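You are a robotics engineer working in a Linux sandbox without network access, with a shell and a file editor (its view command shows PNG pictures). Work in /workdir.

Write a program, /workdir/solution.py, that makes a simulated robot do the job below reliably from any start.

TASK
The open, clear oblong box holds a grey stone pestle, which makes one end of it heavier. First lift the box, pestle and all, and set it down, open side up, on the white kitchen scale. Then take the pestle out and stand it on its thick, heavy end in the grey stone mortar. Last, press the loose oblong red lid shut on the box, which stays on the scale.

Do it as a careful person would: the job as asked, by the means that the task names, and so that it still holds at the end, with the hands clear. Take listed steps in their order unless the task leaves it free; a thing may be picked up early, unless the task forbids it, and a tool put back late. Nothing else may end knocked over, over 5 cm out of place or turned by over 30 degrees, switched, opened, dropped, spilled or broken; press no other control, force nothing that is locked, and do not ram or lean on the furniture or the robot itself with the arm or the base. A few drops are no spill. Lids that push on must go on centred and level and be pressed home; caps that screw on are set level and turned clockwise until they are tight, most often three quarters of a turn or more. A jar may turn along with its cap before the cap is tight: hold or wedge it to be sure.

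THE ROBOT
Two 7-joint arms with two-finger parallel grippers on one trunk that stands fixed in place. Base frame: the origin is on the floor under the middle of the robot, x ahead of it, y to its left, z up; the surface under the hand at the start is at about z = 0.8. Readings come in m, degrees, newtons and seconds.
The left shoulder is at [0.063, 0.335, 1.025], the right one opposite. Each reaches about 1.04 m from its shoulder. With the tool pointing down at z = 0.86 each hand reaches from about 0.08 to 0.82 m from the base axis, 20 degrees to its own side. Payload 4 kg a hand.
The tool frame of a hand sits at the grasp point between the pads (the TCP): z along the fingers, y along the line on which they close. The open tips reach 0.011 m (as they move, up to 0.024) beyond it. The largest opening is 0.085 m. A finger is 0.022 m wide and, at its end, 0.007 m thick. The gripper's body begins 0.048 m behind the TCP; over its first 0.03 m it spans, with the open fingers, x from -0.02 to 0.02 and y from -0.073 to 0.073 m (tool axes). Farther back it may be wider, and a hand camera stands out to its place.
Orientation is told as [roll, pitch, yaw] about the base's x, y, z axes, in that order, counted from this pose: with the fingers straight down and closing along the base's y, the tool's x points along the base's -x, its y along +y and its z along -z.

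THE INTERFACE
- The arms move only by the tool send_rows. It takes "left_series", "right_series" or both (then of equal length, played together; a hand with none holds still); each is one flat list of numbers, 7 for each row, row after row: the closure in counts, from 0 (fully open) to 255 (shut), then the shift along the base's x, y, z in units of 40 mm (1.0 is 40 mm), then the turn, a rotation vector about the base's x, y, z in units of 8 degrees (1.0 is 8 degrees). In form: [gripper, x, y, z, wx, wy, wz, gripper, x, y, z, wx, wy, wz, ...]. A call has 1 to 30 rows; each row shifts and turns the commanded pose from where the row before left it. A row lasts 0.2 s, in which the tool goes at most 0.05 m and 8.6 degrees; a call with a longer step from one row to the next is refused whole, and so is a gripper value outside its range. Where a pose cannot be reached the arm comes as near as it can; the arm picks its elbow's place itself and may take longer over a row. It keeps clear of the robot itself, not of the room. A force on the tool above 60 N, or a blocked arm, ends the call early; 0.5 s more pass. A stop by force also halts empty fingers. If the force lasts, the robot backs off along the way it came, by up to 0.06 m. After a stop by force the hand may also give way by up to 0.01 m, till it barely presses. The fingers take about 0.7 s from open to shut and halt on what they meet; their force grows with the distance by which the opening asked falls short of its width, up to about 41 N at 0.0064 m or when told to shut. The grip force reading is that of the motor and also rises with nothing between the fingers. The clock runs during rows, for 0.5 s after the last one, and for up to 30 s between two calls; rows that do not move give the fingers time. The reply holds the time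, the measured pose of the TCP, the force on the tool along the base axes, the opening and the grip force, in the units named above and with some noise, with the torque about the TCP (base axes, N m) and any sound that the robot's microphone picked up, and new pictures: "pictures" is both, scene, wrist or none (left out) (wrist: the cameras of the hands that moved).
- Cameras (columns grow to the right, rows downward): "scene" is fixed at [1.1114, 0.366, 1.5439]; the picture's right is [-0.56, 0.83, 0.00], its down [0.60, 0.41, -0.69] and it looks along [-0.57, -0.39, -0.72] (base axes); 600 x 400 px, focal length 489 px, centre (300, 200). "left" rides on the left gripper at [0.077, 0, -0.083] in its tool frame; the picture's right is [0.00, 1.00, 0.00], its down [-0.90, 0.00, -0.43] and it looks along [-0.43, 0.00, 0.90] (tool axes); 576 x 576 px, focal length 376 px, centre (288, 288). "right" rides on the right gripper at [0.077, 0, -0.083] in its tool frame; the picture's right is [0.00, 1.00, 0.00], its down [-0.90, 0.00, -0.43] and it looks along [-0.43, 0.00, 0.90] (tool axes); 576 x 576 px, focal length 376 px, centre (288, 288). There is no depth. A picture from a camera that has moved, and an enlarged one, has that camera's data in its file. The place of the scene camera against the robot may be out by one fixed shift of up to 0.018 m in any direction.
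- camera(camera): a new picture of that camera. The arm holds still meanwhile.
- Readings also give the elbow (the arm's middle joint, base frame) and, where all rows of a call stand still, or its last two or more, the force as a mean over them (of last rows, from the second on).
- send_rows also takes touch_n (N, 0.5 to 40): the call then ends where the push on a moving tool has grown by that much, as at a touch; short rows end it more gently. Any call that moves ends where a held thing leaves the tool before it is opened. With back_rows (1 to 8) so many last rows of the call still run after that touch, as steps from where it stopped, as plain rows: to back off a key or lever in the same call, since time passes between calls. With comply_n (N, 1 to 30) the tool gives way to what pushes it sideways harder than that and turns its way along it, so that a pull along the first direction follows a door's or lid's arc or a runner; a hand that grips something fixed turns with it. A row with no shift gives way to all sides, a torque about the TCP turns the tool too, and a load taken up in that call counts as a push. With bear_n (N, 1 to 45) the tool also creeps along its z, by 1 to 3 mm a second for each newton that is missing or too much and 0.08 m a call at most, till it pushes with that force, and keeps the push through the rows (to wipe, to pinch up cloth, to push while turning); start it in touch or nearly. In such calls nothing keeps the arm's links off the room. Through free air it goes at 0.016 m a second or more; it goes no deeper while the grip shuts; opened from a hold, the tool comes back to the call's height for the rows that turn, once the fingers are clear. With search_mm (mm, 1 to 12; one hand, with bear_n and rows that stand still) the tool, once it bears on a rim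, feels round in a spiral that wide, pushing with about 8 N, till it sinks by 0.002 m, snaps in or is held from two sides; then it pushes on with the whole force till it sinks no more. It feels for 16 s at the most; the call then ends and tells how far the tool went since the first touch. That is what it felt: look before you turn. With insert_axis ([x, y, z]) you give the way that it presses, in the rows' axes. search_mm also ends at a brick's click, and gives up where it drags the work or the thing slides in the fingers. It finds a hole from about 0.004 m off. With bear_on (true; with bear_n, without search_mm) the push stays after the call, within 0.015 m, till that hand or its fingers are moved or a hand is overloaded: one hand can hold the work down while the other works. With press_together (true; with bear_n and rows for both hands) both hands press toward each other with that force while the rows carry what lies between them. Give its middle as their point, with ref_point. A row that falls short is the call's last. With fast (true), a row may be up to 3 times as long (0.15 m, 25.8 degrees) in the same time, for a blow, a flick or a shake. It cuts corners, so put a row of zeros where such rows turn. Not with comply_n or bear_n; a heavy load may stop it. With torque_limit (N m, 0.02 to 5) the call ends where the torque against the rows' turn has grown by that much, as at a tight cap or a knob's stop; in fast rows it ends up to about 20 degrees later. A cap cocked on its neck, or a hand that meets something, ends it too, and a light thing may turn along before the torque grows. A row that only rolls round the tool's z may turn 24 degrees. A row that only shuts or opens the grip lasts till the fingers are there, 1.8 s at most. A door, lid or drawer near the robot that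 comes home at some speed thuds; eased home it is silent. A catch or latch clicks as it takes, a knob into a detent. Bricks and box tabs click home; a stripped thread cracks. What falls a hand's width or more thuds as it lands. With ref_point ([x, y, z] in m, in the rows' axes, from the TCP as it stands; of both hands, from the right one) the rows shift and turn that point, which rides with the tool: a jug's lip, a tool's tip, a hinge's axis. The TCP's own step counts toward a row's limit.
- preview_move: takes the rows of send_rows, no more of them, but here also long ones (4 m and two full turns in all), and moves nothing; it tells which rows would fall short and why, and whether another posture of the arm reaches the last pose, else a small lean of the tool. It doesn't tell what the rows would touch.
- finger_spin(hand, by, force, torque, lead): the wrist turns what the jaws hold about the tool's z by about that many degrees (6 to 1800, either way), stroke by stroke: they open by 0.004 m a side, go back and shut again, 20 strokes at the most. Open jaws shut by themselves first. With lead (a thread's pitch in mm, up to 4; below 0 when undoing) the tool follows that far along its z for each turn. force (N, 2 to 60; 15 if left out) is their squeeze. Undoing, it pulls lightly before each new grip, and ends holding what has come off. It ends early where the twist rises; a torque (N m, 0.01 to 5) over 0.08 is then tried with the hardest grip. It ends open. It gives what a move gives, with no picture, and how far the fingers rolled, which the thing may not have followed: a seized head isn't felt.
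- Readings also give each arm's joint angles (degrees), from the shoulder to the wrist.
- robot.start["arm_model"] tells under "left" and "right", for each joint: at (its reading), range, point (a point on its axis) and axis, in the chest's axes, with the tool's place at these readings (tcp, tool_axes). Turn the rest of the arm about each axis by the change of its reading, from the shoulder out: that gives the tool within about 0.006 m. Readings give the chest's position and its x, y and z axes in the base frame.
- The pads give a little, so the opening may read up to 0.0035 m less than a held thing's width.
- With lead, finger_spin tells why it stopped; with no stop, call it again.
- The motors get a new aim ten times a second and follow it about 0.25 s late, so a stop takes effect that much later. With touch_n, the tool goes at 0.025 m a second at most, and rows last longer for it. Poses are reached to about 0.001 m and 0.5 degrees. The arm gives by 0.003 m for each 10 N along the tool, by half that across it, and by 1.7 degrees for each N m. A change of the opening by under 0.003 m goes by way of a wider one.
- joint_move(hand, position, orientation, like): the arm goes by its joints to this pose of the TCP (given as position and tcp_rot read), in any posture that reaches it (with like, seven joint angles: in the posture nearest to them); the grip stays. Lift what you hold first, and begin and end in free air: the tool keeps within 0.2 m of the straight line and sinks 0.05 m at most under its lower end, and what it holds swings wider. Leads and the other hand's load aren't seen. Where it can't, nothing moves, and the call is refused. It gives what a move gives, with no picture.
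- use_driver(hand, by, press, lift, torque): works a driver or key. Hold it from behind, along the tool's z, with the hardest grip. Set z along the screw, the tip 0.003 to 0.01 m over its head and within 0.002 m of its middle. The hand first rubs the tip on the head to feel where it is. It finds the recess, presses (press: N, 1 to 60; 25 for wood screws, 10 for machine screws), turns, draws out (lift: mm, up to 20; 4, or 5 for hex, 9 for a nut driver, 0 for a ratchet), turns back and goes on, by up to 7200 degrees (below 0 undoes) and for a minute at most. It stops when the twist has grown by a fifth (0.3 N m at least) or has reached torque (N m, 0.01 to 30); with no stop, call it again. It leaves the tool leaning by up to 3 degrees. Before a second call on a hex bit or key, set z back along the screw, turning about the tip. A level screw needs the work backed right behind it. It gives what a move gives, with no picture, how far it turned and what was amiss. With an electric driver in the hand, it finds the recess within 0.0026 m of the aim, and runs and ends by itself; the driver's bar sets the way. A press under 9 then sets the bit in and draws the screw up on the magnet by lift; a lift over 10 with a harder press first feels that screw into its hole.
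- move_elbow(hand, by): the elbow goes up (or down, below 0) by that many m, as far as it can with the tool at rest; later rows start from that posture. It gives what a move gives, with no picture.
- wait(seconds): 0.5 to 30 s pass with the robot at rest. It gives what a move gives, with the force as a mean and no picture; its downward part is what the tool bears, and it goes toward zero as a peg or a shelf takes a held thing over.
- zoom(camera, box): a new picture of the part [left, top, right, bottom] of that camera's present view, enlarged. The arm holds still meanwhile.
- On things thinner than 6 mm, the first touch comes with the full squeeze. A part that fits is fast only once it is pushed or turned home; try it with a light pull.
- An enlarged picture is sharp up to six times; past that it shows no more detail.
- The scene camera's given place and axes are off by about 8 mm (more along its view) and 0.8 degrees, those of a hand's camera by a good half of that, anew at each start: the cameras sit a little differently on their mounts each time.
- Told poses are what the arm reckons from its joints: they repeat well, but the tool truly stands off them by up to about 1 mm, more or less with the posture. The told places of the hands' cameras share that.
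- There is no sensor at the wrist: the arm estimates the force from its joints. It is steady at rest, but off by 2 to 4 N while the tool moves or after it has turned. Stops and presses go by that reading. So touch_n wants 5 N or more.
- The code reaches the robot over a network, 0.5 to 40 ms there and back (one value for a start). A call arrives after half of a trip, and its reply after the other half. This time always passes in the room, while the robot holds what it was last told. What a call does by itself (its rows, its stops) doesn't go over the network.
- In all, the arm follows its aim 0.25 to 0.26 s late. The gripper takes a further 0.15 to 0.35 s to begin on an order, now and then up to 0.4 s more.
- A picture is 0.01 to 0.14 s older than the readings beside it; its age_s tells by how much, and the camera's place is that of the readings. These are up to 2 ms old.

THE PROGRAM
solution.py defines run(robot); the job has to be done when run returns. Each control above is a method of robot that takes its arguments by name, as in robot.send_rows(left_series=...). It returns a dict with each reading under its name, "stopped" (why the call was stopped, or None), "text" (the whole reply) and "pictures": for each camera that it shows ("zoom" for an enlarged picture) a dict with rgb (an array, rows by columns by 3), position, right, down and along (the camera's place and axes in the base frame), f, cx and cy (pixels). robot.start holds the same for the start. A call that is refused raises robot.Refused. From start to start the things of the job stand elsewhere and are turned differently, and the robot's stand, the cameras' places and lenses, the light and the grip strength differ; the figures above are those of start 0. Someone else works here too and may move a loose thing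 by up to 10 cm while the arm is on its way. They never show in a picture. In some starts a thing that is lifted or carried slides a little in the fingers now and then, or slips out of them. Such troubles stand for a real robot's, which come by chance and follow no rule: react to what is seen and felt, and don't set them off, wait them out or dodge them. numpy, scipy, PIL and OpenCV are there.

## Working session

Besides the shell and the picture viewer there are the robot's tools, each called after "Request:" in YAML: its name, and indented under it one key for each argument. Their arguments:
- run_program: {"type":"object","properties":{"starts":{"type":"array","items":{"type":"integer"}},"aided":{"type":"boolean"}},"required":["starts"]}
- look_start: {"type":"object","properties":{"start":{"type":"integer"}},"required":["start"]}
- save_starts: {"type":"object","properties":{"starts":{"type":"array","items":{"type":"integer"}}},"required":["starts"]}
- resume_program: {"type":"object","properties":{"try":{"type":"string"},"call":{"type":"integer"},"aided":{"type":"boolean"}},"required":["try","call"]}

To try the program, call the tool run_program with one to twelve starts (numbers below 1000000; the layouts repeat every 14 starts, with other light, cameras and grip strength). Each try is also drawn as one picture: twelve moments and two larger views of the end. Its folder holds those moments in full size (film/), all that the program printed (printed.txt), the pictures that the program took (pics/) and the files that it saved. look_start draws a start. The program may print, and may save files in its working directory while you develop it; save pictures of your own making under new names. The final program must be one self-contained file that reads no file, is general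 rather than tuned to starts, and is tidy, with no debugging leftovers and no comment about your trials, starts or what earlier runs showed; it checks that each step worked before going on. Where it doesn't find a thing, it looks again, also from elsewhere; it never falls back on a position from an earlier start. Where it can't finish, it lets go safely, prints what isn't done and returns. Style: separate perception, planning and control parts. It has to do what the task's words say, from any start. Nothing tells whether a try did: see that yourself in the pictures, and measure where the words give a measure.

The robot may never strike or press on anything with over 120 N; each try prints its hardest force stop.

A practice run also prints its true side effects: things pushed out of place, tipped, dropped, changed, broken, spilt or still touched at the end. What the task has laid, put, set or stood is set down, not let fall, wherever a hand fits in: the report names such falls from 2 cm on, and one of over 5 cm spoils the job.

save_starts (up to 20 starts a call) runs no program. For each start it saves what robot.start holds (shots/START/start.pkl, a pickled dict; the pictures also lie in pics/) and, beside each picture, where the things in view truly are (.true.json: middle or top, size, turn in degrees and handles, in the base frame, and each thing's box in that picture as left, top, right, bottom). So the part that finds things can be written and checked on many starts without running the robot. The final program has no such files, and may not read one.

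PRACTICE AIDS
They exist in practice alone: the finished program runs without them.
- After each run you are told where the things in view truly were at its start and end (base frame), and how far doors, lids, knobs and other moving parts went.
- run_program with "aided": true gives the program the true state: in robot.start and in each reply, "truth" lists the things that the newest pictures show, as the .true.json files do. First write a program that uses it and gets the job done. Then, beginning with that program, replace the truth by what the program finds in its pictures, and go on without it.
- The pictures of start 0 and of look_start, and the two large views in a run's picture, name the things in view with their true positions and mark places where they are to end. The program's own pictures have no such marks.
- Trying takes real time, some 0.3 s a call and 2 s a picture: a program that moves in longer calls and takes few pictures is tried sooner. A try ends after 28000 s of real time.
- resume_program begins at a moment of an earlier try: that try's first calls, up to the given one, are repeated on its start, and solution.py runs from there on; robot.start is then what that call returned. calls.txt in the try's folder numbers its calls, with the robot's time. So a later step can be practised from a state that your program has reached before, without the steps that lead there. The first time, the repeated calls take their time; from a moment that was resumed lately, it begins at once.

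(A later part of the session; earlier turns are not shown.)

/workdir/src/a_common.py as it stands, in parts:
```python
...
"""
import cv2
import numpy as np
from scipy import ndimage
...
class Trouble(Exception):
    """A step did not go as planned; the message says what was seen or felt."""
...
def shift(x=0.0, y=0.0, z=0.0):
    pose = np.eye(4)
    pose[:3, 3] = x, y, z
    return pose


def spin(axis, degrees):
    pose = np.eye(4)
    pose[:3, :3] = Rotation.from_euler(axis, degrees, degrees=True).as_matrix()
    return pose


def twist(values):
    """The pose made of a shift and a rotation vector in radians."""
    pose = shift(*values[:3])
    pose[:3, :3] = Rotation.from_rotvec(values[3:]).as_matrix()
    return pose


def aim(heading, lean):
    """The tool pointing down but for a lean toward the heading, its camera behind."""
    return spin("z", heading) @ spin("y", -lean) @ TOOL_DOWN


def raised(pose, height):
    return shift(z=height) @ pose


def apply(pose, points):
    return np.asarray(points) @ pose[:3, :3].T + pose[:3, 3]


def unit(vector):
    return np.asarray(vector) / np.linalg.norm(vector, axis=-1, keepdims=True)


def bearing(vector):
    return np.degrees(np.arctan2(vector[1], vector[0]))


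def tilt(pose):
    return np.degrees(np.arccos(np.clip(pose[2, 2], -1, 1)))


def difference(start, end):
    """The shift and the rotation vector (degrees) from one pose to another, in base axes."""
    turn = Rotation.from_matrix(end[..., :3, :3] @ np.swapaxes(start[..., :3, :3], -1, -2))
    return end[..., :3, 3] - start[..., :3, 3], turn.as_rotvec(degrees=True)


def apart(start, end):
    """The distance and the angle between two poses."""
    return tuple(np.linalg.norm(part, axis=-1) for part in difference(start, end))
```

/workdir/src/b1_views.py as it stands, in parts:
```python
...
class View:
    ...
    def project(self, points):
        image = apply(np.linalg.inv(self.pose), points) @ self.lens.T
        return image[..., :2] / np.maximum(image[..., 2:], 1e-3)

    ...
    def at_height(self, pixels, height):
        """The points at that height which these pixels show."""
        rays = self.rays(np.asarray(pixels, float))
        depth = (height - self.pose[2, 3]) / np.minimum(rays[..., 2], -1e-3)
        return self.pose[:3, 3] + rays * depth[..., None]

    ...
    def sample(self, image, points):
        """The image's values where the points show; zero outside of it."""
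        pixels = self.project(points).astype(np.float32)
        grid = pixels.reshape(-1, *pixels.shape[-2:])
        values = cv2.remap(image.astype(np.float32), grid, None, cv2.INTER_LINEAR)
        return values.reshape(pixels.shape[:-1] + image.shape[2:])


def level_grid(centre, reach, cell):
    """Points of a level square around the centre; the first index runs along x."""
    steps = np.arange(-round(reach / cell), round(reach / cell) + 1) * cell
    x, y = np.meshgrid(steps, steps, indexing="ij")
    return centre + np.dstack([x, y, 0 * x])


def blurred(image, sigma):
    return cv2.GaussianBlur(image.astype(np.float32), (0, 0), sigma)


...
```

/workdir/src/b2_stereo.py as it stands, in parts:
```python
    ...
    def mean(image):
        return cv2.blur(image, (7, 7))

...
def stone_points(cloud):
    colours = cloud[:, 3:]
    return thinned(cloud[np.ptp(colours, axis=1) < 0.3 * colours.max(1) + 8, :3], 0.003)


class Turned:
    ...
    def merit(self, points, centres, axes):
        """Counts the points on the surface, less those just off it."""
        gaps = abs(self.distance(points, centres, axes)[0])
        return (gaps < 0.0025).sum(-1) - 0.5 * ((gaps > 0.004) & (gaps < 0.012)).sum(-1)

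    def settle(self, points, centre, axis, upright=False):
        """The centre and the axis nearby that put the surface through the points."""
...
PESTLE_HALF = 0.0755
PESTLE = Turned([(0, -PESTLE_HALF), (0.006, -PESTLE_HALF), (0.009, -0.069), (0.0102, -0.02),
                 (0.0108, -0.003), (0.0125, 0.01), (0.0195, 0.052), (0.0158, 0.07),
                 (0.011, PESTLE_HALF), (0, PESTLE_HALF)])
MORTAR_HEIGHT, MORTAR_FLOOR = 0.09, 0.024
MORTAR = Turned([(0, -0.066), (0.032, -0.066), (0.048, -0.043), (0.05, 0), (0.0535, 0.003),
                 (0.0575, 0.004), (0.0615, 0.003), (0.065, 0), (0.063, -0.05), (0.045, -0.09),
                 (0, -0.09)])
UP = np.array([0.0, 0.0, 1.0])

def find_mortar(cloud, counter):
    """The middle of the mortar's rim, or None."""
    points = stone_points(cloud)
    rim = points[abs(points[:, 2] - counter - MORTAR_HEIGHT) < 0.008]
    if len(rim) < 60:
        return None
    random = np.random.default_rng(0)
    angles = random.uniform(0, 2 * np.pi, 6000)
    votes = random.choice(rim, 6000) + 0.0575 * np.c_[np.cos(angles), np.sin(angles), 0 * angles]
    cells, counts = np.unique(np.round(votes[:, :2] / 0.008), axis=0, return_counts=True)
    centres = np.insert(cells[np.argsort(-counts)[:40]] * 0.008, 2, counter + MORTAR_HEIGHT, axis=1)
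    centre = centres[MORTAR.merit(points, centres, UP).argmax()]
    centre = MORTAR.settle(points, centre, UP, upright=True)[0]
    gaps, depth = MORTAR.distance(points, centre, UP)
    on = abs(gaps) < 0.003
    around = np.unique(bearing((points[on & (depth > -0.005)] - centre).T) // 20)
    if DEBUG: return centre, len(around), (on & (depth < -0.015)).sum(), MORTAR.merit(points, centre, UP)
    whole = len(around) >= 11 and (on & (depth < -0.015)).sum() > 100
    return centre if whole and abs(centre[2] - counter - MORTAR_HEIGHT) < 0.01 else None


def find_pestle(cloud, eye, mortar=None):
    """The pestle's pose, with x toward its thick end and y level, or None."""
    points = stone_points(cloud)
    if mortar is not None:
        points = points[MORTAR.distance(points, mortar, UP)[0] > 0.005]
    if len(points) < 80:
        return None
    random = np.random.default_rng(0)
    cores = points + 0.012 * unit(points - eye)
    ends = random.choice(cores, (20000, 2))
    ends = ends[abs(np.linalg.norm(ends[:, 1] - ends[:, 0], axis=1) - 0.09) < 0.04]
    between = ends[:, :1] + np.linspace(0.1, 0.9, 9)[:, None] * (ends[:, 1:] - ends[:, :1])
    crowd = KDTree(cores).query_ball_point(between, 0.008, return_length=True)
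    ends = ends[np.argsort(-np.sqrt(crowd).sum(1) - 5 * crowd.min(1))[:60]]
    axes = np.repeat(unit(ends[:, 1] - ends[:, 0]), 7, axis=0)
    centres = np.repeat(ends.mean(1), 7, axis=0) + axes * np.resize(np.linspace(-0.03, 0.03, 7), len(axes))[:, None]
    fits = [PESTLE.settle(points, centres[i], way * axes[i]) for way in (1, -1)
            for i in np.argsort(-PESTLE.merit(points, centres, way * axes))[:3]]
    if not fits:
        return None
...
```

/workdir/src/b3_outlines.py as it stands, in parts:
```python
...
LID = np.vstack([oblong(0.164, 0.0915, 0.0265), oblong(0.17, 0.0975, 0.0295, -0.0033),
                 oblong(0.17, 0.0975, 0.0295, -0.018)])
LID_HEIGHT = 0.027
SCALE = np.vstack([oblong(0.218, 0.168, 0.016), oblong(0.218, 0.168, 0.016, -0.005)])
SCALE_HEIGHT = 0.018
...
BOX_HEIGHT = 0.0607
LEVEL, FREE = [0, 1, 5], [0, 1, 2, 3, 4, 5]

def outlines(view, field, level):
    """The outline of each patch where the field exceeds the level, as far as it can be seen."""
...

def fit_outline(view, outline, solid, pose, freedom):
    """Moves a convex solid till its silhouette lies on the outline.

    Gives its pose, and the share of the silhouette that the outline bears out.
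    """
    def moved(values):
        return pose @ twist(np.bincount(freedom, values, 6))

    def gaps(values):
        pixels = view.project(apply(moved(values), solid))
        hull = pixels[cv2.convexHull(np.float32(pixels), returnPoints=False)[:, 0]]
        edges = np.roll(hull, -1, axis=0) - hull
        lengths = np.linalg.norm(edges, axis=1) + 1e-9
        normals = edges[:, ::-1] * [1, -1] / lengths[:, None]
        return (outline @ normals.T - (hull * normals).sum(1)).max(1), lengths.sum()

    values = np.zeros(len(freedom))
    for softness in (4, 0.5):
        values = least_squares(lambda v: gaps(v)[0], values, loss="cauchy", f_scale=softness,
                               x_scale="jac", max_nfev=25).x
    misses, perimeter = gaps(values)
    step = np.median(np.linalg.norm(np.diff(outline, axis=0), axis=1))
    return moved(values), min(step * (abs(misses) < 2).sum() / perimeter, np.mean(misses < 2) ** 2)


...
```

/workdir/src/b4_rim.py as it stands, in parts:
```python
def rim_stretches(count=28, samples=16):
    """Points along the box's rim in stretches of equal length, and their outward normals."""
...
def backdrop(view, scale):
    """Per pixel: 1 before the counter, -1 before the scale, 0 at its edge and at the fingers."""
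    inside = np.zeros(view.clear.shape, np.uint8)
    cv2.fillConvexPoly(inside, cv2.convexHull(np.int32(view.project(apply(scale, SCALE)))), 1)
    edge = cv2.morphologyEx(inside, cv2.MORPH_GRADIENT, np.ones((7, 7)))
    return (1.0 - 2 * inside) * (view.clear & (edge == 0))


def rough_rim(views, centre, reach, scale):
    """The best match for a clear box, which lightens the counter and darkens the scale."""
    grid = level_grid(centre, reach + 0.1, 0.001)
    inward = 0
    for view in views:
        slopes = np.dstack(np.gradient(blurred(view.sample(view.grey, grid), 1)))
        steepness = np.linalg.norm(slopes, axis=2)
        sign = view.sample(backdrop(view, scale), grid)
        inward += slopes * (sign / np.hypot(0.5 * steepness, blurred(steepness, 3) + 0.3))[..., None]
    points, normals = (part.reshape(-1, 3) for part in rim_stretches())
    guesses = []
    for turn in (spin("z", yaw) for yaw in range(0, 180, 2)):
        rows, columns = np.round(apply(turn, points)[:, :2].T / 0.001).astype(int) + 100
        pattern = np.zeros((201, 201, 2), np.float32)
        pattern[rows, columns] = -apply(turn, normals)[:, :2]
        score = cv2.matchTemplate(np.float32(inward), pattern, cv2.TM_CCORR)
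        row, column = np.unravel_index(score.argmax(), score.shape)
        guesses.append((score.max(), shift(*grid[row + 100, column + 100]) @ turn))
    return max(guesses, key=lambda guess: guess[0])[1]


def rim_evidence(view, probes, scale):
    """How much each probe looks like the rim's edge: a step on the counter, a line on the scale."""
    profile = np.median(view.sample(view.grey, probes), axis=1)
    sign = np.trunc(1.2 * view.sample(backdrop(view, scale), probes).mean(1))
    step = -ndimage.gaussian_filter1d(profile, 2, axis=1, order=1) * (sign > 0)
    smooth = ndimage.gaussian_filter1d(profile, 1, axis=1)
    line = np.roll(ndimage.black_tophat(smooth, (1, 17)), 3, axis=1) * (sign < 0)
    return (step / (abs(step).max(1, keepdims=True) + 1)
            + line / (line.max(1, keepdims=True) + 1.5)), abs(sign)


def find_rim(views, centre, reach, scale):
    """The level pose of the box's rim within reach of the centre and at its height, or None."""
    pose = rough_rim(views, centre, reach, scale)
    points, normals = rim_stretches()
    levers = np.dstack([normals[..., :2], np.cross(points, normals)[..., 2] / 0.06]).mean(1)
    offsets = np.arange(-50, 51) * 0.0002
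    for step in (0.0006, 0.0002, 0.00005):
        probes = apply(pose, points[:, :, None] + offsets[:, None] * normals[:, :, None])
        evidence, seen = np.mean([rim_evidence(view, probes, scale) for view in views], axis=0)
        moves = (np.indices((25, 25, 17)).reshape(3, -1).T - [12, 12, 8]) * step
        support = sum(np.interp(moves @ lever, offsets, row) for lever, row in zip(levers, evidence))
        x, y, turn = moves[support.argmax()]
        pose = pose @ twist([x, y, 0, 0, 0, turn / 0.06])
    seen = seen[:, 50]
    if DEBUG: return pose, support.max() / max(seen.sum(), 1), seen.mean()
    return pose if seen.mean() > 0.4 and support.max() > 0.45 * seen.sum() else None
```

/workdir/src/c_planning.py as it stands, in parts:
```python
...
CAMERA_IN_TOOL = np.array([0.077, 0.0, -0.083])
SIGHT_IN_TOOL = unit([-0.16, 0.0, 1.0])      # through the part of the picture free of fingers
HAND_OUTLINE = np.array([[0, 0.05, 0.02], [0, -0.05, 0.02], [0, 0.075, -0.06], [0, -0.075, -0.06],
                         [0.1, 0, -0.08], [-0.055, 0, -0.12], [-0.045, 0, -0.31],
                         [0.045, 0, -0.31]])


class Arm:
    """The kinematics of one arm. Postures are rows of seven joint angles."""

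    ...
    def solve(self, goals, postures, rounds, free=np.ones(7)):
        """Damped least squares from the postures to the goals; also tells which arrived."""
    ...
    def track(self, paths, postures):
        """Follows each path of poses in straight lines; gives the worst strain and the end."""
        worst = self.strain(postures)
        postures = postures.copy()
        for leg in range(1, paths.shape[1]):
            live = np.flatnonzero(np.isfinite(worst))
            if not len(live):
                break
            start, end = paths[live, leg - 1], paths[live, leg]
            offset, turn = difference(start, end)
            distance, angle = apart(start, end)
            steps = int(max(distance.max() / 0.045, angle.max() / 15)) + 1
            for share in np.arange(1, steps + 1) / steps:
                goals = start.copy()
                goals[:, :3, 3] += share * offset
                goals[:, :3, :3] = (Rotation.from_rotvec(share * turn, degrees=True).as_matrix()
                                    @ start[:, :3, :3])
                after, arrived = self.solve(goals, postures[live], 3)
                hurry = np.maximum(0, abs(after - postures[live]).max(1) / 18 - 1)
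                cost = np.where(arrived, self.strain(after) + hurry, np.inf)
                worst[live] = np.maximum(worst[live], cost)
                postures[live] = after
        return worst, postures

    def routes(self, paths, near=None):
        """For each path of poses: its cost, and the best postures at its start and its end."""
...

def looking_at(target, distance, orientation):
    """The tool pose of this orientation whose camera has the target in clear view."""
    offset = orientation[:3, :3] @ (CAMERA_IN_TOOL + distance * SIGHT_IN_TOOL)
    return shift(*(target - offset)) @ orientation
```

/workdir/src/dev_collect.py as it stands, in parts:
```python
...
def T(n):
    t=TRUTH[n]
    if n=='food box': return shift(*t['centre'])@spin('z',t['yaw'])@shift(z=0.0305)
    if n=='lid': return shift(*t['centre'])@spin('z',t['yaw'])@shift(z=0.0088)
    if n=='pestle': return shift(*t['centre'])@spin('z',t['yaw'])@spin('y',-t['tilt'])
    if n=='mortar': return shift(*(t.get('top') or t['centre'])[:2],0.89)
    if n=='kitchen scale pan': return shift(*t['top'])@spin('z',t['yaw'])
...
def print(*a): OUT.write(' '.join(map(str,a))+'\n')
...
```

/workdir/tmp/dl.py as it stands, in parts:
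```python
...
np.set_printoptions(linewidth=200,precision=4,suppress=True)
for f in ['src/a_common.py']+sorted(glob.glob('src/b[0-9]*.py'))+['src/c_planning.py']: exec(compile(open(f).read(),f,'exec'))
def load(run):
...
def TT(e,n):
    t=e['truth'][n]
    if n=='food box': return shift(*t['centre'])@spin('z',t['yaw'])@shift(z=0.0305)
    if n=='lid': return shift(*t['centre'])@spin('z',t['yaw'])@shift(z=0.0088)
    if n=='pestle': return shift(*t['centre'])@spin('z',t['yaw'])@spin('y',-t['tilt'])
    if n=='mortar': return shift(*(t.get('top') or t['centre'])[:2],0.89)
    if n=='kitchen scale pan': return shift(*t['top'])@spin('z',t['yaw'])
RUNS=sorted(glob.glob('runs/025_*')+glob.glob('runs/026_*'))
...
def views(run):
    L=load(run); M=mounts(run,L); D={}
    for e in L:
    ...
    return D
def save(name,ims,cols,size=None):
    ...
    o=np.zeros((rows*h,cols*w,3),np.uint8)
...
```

```bash
cd /workdir && python3 - <<'E'
s=open('src/b4_rim.py').read()
a=s.index('def rough_rim('); b=s.index('def rim_evidence(')
s=s[:a]+'''def rough_rims(views, centre, reach, scale):
    """The few best matches for a clear box, which lightens the counter and darkens the scale."""
    grid = level_grid(centre, reach + 0.1, 0.001)
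    inward = 0
    for view in views:
        slopes = np.dstack(np.gradient(blurred(view.sample(view.grey, grid), 1)))
        steepness = np.linalg.norm(slopes, axis=2)
        norm = np.hypot(0.5 * steepness, blurred(steepness, 3) + 0.3)
        inward += slopes * (view.sample(backdrop(view, scale), grid) / norm)[..., None]
    points, normals = (part.reshape(-1, 3) for part in rim_stretches())
    guesses = []
    for turn in (spin("z", yaw) for yaw in range(0, 180, 2)):
        rows, columns = np.round(apply(turn, points)[:, :2].T / 0.001).astype(int) + 100
        pattern = np.zeros((201, 201, 2), np.float32)
        pattern[rows, columns] = -apply(turn, normals)[:, :2]
        score = cv2.matchTemplate(np.float32(inward), pattern, cv2.TM_CCORR)
        row, column = np.unravel_index(score.argmax(), score.shape)
        guesses.append((score.max(), shift(*grid[row + 100, column + 100]) @ turn))
    return [pose for _, pose in sorted(guesses, key=lambda guess: -guess[0])[:6]]


'''+s[b:]
a=s.index('def find_rim(')
s=s[:a]+'''def fit_rim(views, pose, scale):
    """Moves a level pose of the rim onto the edges nearby; gives how well they agree, and it."""
    points, normals = rim_stretches()
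    levers = np.dstack([normals[..., :2], np.cross(points, normals)[..., 2] / 0.06]).mean(1)
    offsets = np.arange(-50, 51) * 0.0002
    for step in (0.0006, 0.0002, 0.00005):
        probes = apply(pose, points[:, :, None] + offsets[:, None] * normals[:, :, None])
        evidence, seen = np.mean([rim_evidence(view, probes, scale) for view in views], axis=0)
        moves = (np.indices((25, 25, 17)).reshape(3, -1).T - [12, 12, 8]) * step
        support = sum(np.interp(moves @ lever, offsets, row) for lever, row in zip(levers, evidence))
        x, y, turn = moves[support.argmax()]
        pose = pose @ twist([x, y, 0, 0, 0, turn / 0.06])
    return support.max() / max(seen[:, 50].sum(), 0.7 * len(points)), pose


def find_box(views, hint, reach, scale):
    """The pose of the box, on the counter or on the scale, within reach of the hint, or None."""
    rim = scale[2, 3] + BOX_HEIGHT
    guesses = [hint] + rough_rims(views, np.r_[hint[:2, 3], rim - SCALE_HEIGHT], reach, scale)
    if np.linalg.norm(hint[:2, 3] - scale[:2, 3]) < reach + 0.08:
        guesses += rough_rims(views, np.r_[scale[:2, 3], rim], 0.08, scale)
    agreement, pose = max((fit_rim(views, guess, scale) for guess in guesses), key=lambda fit: fit[0])
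    return pose if agreement > 0.38 else None
'''
open('src/b4_rim.py','w').write(s)

s=open('src/b2_stereo.py').read()
a=s.index('def find_mortar(')
head=s[:a]
tail='''def find_mortar(cloud, counter):
    """The mortar's pose, in the middle of its rim, or None."""
    points = stone_points(cloud)
    height = counter + MORTAR_HEIGHT
    rim = points[abs(points[:, 2] - height) < 0.008]
    if len(rim) < 60:
        return None
    random = np.random.default_rng(0)
    spokes = MORTAR_RADIUS * unit(random.normal(size=(6000, 2)))
    cells, votes = np.unique(np.round((random.choice(rim, 6000)[:, :2] + spokes) / 0.008),
                             axis=0, return_counts=True)
    centres = np.insert(cells[np.argsort(-votes)[:40]] * 0.008, 2, height, axis=1)
    centre = centres[MORTAR.merit(points, centres, UP).argmax()]
    centre = MORTAR.settle(points, centre, UP, upright=True)[0]
    gaps, level = MORTAR.distance(points, centre, UP)
    on = abs(gaps) < 0.003
    sectors = np.unique(bearing((points[on & (level > -0.005)] - centre).T) // 20)
    whole = len(sectors) >= 11 and (on & (level < -0.015)).sum() > 100
    return shift(*centre[:2], height) if whole and abs(centre[2] - height) < 0.01 else None


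def rod_guesses(cores):
    """Centres and axes of pestle-long lines along which the points crowd."""
    ends = np.random.default_rng(0).choice(cores, (20000, 2))
    ends = ends[abs(np.linalg.norm(ends[:, 1] - ends[:, 0], axis=1) - 0.09) < 0.04]
    line = ends[:, :1] + np.linspace(0.1, 0.9, 9)[:, None] * (ends[:, 1:] - ends[:, :1])
    crowd = KDTree(cores).query_ball_point(line, 0.008, return_length=True)
    ends = ends[np.argsort(-np.sqrt(crowd).sum(1) - crowd.min(1))[:60]]
    axes = unit(ends[:, 1] - ends[:, 0])
    slides = np.linspace(-0.045, 0.045, 10)[:, None, None]
    return (ends.mean(1) + slides * axes).reshape(-1, 3), np.tile(axes, (len(slides), 1))


def find_pestle(cloud, eye, hint, reach, scale, mortar):
    """The pestle's pose within reach of the hint, with x toward its thick end, or None."""
    points = stone_points(cloud)
    points = points[np.linalg.norm(points[:, :2] - hint[:2, 3], axis=1) < reach + PESTLE_HALF]
    on_scale = abs(apply(np.linalg.inv(scale), points)) < SCALE.max(0) + [0.01, 0.01, 0.008]
    points = points[~on_scale.all(1)]
    if mortar is not None:
        points = points[MORTAR.distance(points, mortar[:3, 3], UP)[0] > 0.005]
    if len(points) < 80:
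        return None
    centres, axes = rod_guesses(points + 0.012 * unit(points - eye))
    guesses = [(centres[i], way * axes[i]) for way in (1, -1)
               for i in np.argsort(-PESTLE.merit(points, centres, way * axes))[:3]]
    fits = [PESTLE.settle(points, *guess) for guess in guesses + [(hint[:3, 3], hint[:3, 0])]]
    centre, axis = max(fits, key=lambda fit: PESTLE.merit(points, *fit))
    gaps, along = PESTLE.distance(points, centre, axis)
    slices = np.histogram(along[abs(gaps) < 0.0025], 15, (-PESTLE_HALF, PESTLE_HALF))[0]
    if (slices > 5).sum() < 9 or PESTLE.merit(points, centre, axis) < 180:
        return None
    return shift(*centre) @ spin("z", bearing(axis)) @ spin("y", -np.degrees(np.arcsin(axis[2])))
'''
head=head.replace("MORTAR_HEIGHT, MORTAR_FLOOR = 0.09, 0.024","MORTAR_HEIGHT, MORTAR_DEPTH, MORTAR_RADIUS = 0.09, 0.066, 0.0575")
open('src/b2_stereo.py','w').write(head+tail)

s=open('src/a_common.py').read()
s=s.replace('''import cv2
import numpy''','''from collections import namedtuple

import cv2
import numpy''')
s+='''

def between(start, end, share):
    """The pose that lies this share of the straight way from start to end."""
    offset, turn = difference(start, end)
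    pose = start.copy()
    pose[..., :3, 3] += share * offset
    pose[..., :3, :3] = Rotation.from_rotvec(share * turn, degrees=True).as_matrix() @ start[..., :3, :3]
    return pose


def level_gap(first, second):
    """How far apart two poses are, seen from above."""
    return np.linalg.norm(first[:2, 3] - second[:2, 3])
'''
open('src/a_common.py','w').write(s)
s=open('src/b4_rim.py').read()
s=s.replace("np.linalg.norm(hint[:2, 3] - scale[:2, 3]) < reach + 0.08","level_gap(hint, scale) < reach + 0.08")
open('src/b4_rim.py','w').write(s)

s=open('src/c_planning.py').read()
s=s.replace('''            offset, turn = difference(start, end)
            distance, angle = apart(start, end)
            steps''','''            distance, angle = apart(start, end)
            steps''')
s=s.replace('''                goals = start.copy()
                goals[:, :3, 3] += share * offset
                goals[:, :3, :3] = (Rotation.from_rotvec(share * turn, degrees=True).as_matrix()
                                    @ start[:, :3, :3])
                after, arrived = self.solve(goals, postures[live], 3)''','''                after, arrived = self.solve(between(start, end, share), postures[live], 3)''')
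open('src/c_planning.py','w').write(s)
E
cat > src/c2_paths.py <<'E'


Route = namedtuple("Route", "cost hand index posture")


def best_route(hands, paths, extra=0):
    """The hand, the path and the first posture that cost least."""
    best = Route(np.inf, None, None, None)
    for hand in hands:
        costs, postures, _ = hand.arm.routes(paths, hand.posture)
        costs += extra + hand.handicap
        if costs.min() < best.cost:
            best = Route(costs.min(), hand, costs.argmin(), postures[costs.argmin()])
    if best.hand is None:
        raise Trouble("it is out of reach")
    return best


def crowding(paths, obstacles, balls=HAND_BALLS):
    """For each path, a cost that grows as the balls that ride on it pass close to obstacles."""
    paths = np.asarray(paths)
    starts, ends = paths[:, :-1].reshape(-1, 4, 4), paths[:, 1:].reshape(-1, 4, 4)
    poses = np.array([between(starts, ends, share) for share in np.linspace(0, 1, 6)])
    centres = balls[:, :3] @ np.swapaxes(poses[..., :3, :3], -1, -2) + poses[..., None, :3, 3]
    gaps = KDTree(obstacles).query(centres, distance_upper_bound=0.1)[0] - balls[:, 3]
    gaps = gaps.reshape(6, len(paths), -1, len(balls)).min((0, 2))
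    return 4 * (np.maximum(0, 1 - gaps / 0.03) ** 2).sum(1)


def overhead(pose, floor):
    """The pose, raised till all of the hand is above the floor."""
    return raised(pose, max(0, floor - apply(pose, HAND_OUTLINE)[:, 2].min()))


def parking_paths(arm):
    spot = shift(*arm.shoulder) @ shift(0.2, np.copysign(0.17, arm.shoulder[1]), 0.13)
    return [[spot @ aim(heading, 0)] for heading in range(0, 360, 45)]


def calibration_paths(spot):
    """Views of one spot from different sides and distances."""
    stations = ((0.3, -55, 0, 0), (0.45, 0, 18, 12), (0.31, 0, -18, -12), (0.45, 55, 0, 0))
    return [[looking_at(spot, distance, aim(heading, 0) @ spin("xyz", [roll, 9 + pitch, yaw]))
             for distance, yaw, pitch, roll in stations] for heading in range(0, 360, 30)]


def stereo_paths(target, distance, slant, floor):
    """Pairs of poses side by side that look at the target, best at that slant, and their costs."""
    step = 0.015 + distance / 8
    paths, costs = [], []
    for lean in (0, 15, 30, 45):
        for heading in bearing(target) + np.array([-35, 0, 35] if lean else [0]):
            for turn in range(0, 360, 45):
                pose = looking_at(target, distance, aim(heading, lean) @ spin("yz", [9, turn]))
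                paths.append([overhead(pose, floor), pose @ shift(y=-step / 2), pose @ shift(y=step / 2)])
                low = floor - apply(pose, HAND_OUTLINE)[:, 2].min()
                costs.append(abs(lean - slant) / 30 + 100 * max(0, low))
    return [path[1:] for path in paths], np.array(costs)


def box_grip(box, pestle, flip):
    """The tool in the box's frame, astride the long wall by the pestle's weight and clear of it."""
    weight, thick_end = apply(np.linalg.inv(box) @ pestle, [[0.014, 0, 0], [0.05, 0, 0]])
    return shift(0.8 * weight[0], -np.copysign(0.041, thick_end[1]), -0.007) @ aim(flip, 0)


def box_path(box, spot, grip, floor):
    """Over the box, at it, lifted, over the spot, down on it, and clear again."""
    pick, place = box @ grip, spot @ grip
    height = pick[2, 3] + 0.056
    return [overhead(pick, floor), pick, raised(pick, 0.056), raised(place, height - place[2, 3]),
            place, overhead(place, floor)]


def pestle_grips(pestle):
    """The tool in the pestle's frame: from above if it lies, from any side if it is propped up."""
    propped = pestle[2, 0] < -0.6
    hold = shift(-0.035 if propped else -0.005) @ aim(0, 17) @ shift(z=-0.0115)
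    return [spin("x", roll) @ hold for roll in (range(0, 360, 20) if propped else [0])]


def pestle_pick_path(pick, floor):
    """Over the pestle, facing it, at it, and lifted."""
    facing = pick @ shift(z=-0.07)
    return [overhead(facing, floor), facing, pick, overhead(pick, floor + 0.02)]


def pestle_stand_paths(grip, mortar, floor):
    """For each heading: behind the mortar, over it, in it, backed off, and clear again."""
    paths = []
    for heading in range(0, 360, 15):
        upright = shift(z=PESTLE_HALF - MORTAR_DEPTH) @ spin("z", heading) @ spin("y", 90)
        place = mortar @ upright @ grip
        place[:2, 3] -= 0.008 * unit(place[:2, 2])
        back = place @ shift(z=-0.09)
        paths.append([overhead(back, floor), raised(place, MORTAR_DEPTH + 0.03), place, back,
                      overhead(back, floor)])
    return paths


def box_options(hands, box, pestle, scale, mortar, obstacles, floor):
    """Spots on the scale with ways to grip the box; the costs count the pestle's way out too."""
    grip = pestle_grips(pestle)[0]
    spots = [pan(scale) @ shift(z=BOX_HEIGHT) @ spin("z", yaw) for yaw in range(0, 360, 30)]
    picks = [pestle_pick_path(spot @ np.linalg.inv(box) @ pestle @ grip, floor) for spot in spots]
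    stands = pestle_stand_paths(grip, mortar, floor)
    onward = np.min([hand.arm.routes(picks)[0] + crowding(picks, obstacles) + hand.handicap
                     + (hand.arm.routes(stands)[0] + crowding(stands, obstacles)).min()
                     for hand in hands], axis=0)
    options = [(spot, flip) for spot in spots for flip in (0, 180)]
    return options, np.repeat(np.minimum(onward, 30), 2)


def pan(scale):
    """The middle of the scale's weighing surface, clear of its display and its key."""
    return scale @ shift(0.018)


def lid_grip(end, flip, lean):
    """The tool in the lid's frame, astride the raised rim of one short end."""
    floor_of_recess = -0.004 + 0.011 * abs(np.sin(np.radians(lean)))
    return (spin("z", end) @ shift(0.079, 0, floor_of_recess) @ aim(90 + flip, lean)
            @ shift(z=-FINGER_TIP))


def lid_path(lid, seat, grip, floor):
    """Over the seat, viewing it, over the lid, viewing it, at it, lifted, over the seat, on it."""
    pick, place = lid @ grip, seat @ grip
    height = max(pick[2, 3], place[2, 3]) + 0.025
    see_seat, see_lid = looking_at(seat[:3, 3], 0.22, upright_at(place)), looking_at(lid[:3, 3], 0.22, upright_at(pick))
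    return [overhead(see_seat, floor), see_seat, see_lid, raised(pick, 0.05), pick,
            raised(pick, height - pick[2, 3]), raised(place, height - place[2, 3]), place]


def upright_at(pose):
    return shift(*-pose[:3, 3]) @ pose
E
echo ok
```

```text
ok
```

```bash
cd /workdir && grep -h "stop" runs/026_*/out.txt | sed -E 's/row [0-9]+//' | sort | uniq -c; grep -h -i "left the tool" runs/026_*/out.txt | head -3
python3 - <<'E'
s=open('src/b3_outlines.py').read()
a=s.index('def fit_outline(')
s=s[:a]+'''def fit_outlines(sightings, solid, pose, freedom):
    """Moves a convex solid till its silhouette lies on the outline in each (view, outline).

    Gives its pose, the share of the outlines that fit, and the share of the silhouette they cover.
    """
    def moved(values):
        return pose @ twist(np.bincount(freedom, values, 6))

    def gaps(values, view, outline):
        pixels = view.project(apply(moved(values), solid))
        hull = pixels[cv2.convexHull(np.float32(pixels), returnPoints=False)[:, 0]]
        edges = np.roll(hull, -1, axis=0) - hull
        lengths = np.linalg.norm(edges, axis=1) + 1e-9
        normals = edges[:, ::-1] * [1, -1] / lengths[:, None]
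        step = np.median(np.linalg.norm(np.diff(outline, axis=0), axis=1))
        misses = (outline @ normals.T - (hull * normals).sum(1)).max(1)
        return misses, np.mean(misses < 2), step * (abs(misses) < 2).sum() / lengths.sum()

    values = np.zeros(len(freedom))
    for softness in (4, 0.5):
        values = least_squares(lambda v: np.hstack([gaps(v, *one)[0] for one in sightings]), values,
                               loss="cauchy", f_scale=softness, x_scale="jac", max_nfev=25).x
    return moved(values), *np.mean([gaps(values, *one)[1:] for one in sightings], axis=0)


def best_patch(view, field, levels, solid, height, freedom):
    """The pose of the solid and the outline of the patch that fits it best, or None."""
    size = np.ptp(solid[:, :2], axis=0)
    best, quality = None, 0.7
    for level in levels:
        for outline in outlines(view, field, level):
            centre, sides, angle = cv2.minAreaRect(np.float32(view.at_height(outline, height)[:, :2]))
            ratio = np.sort(sides)[::-1] / size
            if ratio.min() > 0.65 and ratio.max() < 1.7:
                pose = shift(*centre, height) @ spin("z", angle + 90 * (sides[0] < sides[1]))
                pose, fitting, covered = fit_outlines([(view, outline)], solid, pose, freedom)
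                if min(fitting ** 2, covered) > quality and abs(pose[2, 3] - height) < 0.08:
                    best, quality = (pose, outline), min(fitting ** 2, covered)
        if quality > 0.9:
            break
    return best


def redness(view):
    """How red each pixel is, with the red things in view at about 1."""
    excess = view.rgb[..., 0] - view.rgb[..., 1:].mean(2)
    red = view.rgb[..., 1:].max(2) < 0.55 * view.rgb[..., 0]
    return excess / (np.percentile(excess[red], 70) if red.sum() > 200 else np.inf)


def find_lid(views, height):
    """The lid's pose, with its top at about that height and at any tilt, or None."""
    patches = [(view, best_patch(view, redness(view), (0.45, 0.33, 0.6), LID, height, FREE))
               for view in views]
    sightings = [(view, patch[1]) for view, patch in patches if patch]
    fits = [fit_outlines(sightings, LID, patch[0], FREE) for _, patch in patches if patch]
    return max(fits, key=lambda fit: fit[2])[0] if fits else None


def follow_lid(view, guess, freedom):
    """The lid's pose close to the guess, from as much of it as shows, or None."""
    fits = [fit_outlines([(view, outline)], LID, guess, freedom)
            for outline in outlines(view, redness(view), 0.45)]
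    fits = [fit for fit in fits if fit[1] > 0.8 and fit[2] > 0.2 and apart(fit[0], guess)[0] < 0.02]
    return max(fits, key=lambda fit: fit[2])[0] if fits else None


def find_scale(views, counter):
    """The scale's pose, with x pointing away from its display, or None."""
    for view in views:
        white = view.rgb.min(2)
        levels = np.percentile(white[view.clear], 98) * np.array([0.7, 0.8, 0.6, 0.5])
        patch = best_patch(view, white, levels, SCALE, counter + SCALE_HEIGHT, UPRIGHT)
        if patch:
            pose = raised(patch[0], counter + SCALE_HEIGHT - patch[0][2, 3])
            strip = level_grid([0.085, 0, 0], 0.065, 0.001)[53:78]
            ends = [view.sample(white, apply(patch[0] @ spin("z", turn), strip)) for turn in (0, 180)]
            marks = [np.mean(end < 0.85 * np.percentile(end, 90)) for end in ends]
            return pose @ spin("z", 180 * (marks[0] > marks[1]))
    return None
'''
s=s.replace("LEVEL, FREE = [0, 1, 5], [0, 1, 2, 3, 4, 5]","LEVEL, UPRIGHT, FREE = [0, 1, 5], [0, 1, 2, 5], [0, 1, 2, 3, 4, 5]    # how a fit may move")
open('src/b3_outlines.py','w').write(s)
s=open('src/c_planning.py').read()
a=s.index('def looking_at(')
s=s[:a]+'''def looking_at(target, distance, tool):
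    """The tool's pose, shifted till its camera has the target in clear view."""
    return shift(*(target - apply(tool, CAMERA_IN_TOOL + distance * SIGHT_IN_TOOL))) @ tool
'''
s=s.replace('''                         [0.045, 0, -0.31]])
''','''                         [0.045, 0, -0.31]])
HAND_BALLS = np.array([[0, 0.05, -0.065, 0.022], [0, -0.05, -0.065, 0.022], [0.077, 0, -0.095, 0.025]]
                      + [[0, 0, -back, 0.047] for back in (0.125, 0.175, 0.225, 0.275, 0.325)])
FINGER_TIP = 0.0236                          # beyond the grasp point, with the fingers nearly shut
''')
open('src/c_planning.py','w').write(s)
E
cat > tmp/v11.py <<'E'
exec(open('tmp/dl.py').read())
for run in RUNS:
    D=views(run)
    for t in ('lid_pre','lid_grip','lid_over','lid_down'):
        if t not in D: continue
        e=D[t]; T=TT(e,'lid'); out=[]
        if t in('lid_pre','lid_grip'): T[2,3]=e['z']+LID_HEIGHT
        for fr in (LEVEL,FREE):
            P=follow_lid(e['v'],T@twist([0.001,-0.001,0,0,0,0.02]),fr)
            if P is None: out.append('NONE'); continue
            G=np.linalg.inv(P)@e['pose']; d,a=difference(T,P)
            out+=[(d@T[:3,:3]*1e3).round(1),(a@T[:3,:3]).round(1),'|']
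        print(run[9:],t,e['truth']['lid'].get('tilt'),*out)
    if 'lid_check' in D:
        e=D['lid_check']; P=find_lid([e['v'],D['lid_check2']['v']],0.887); print('   check',(P[:3,3]-TT(e,'lid')[:3,3]).round(4),tilt(P).round(1),e['truth']['lid'].get('tilt'))
E
python3 tmp/v11.py
```

```text
      4     raise Trouble(f"the {self.side} hand was {stopped}")
     10    stop send_rows  (left hand): the force on the tool changed by as much as was asked; the 
      2    stop send_rows  (left hand): the force on the tool changed by as much as was asked; the c
      1    stop send_rows  (left hand): the held thing left the tool; the commanded pose is now the
      2    stop send_rows  (left hand): the held thing left the tool; the commanded pose is now the 
      2    stop send_rows  (right hand): the force on the tool changed by as much as was asked; the 
      1    stop send_rows  (right hand): the held thing left the tool; the commanded pose is now the
      3 <run_path>.Trouble: the left hand was stopped in  (left hand): the held thing left the tool; the commanded pose is now the measured one
      1 <run_path>.Trouble: the right hand was stopped in  (right hand): the held thing left the tool; the commanded pose is now the measured one
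   stop send_rows row 1 (left hand): the held thing left the tool; the commanded pose is now the 
<run_path>.Trouble: the left hand was stopped in row 1 (left hand): the held thing left the tool; the commanded pose is now the measured one
   stop send_rows row 8 (right hand): the held thing left the tool; the commanded pose is now the
start7 lid_pre 0 [-0.5 -0.   0. ] [0.  0.  0.4] | [-0.6  0.   0.1] [-0.3 -0.3  0.4] |
start7 lid_grip 0 NONE NONE
start7 lid_over 0 NONE NONE
start7 lid_down 5 NONE NONE
   check [-0.0002  0.0011 -0.0013] 0.3 0
start101 lid_pre 0 [-1.7  0.3  0. ] [0. 0. 0.] | [-1.4  0.2  2.1] [-0.6 -0.5 -0. ] |
start101 lid_grip 0 [-1.1  0.9  0. ] [0.  0.  0.1] | NONE
start101 lid_over 2 [-1.   0.7  0. ] [ 0.   0.  -0.2] | NONE
start101 lid_down 9 [-0.9  0.4  0. ] [ 0.   0.  -0.3] | NONE
   check [0.0011 0.0009 0.0001] 0.3 0
start106 lid_pre 0 [2.  0.6 0. ] [ 0.   0.  -0.1] | [2.2 0.7 0.7] [-0.5  0.1 -0.2] |
start106 lid_grip 0 NONE NONE
start106 lid_over 0 NONE NONE
start106 lid_down 1 NONE NONE
   check [-0.0006 -0.0025 -0.0009] 0.5 0
start109 lid_pre 0 [-1.2 -1.4  0. ] [0. 0. 0.] | [-1.3 -1.5 -0.1] [ 0.1 -0.   0. ] |
start109 lid_grip 0 NONE NONE
start109 lid_over 0 NONE NONE
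start109 lid_down 2 NONE NONE
   check [ 0.0007  0.0008 -0.0005] 6.9 7
start111 lid_pre 0 [-0.  -0.3  0. ] [ 0.   0.  -0.4] | [ 0.1 -0.1  0.9] [ 0.1 -0.3 -0.3] |
start111 lid_grip 0 NONE NONE
start111 lid_over 0 NONE NONE
start111 lid_down 1 NONE NONE
   check [-0.0011 -0.0006 -0.0008] 1.4 0
start99 lid_pre 0 [-0.3  0.3  0. ] [ 0.   0.  -0.2] | [0.1 0.3 0.2] [-0.1  0.4 -0.2] |
start99 lid_grip 0 NONE NONE
start99 lid_over 1 [0.8 0.4 0. ] [ 0.  0. -0.] | [-2.   5.  -5.4] [-13.5 -16.7  -4.5] |
start99 lid_down 5 [0.4 0.5 0. ] [ 0.   0.  -0.4] | [ 2.8 -3.3  5.9] [15.8 11.9 -0.3] |
   check [ 0.0006 -0.0009 -0.0009] 1.2 0
```

```bash
cd /workdir && cat > tmp/v1.py <<'E'
exec(open('tmp/dl.py').read())
ims=[]
for run,t in (('runs/026_start99','lid_grip'),('runs/026_start99','lid_over'),('runs/026_start99','lid_down'),('runs/026_start111','lid_grip'),('runs/026_start101','lid_over'),('runs/026_start99','survey_far')):
    e=views(run)[t]; v=e['v']; im=(v.rgb*1.3).clip(0,255).astype(np.uint8).copy()
    cv2.drawContours(im,cv2.findContours(v.clear.astype(np.uint8),0,1)[0],-1,(0,255,0))
    for p in v.project(apply(TT(e,'lid'),LID[32:64])): cv2.circle(im,tuple(int(x) for x in np.clip(p,-999,999)),2,(255,255,0))
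    ims.append(im)
save('tmp/a.png',ims,3)
E
python3 tmp/v1.py
```

```text
(no output)
```

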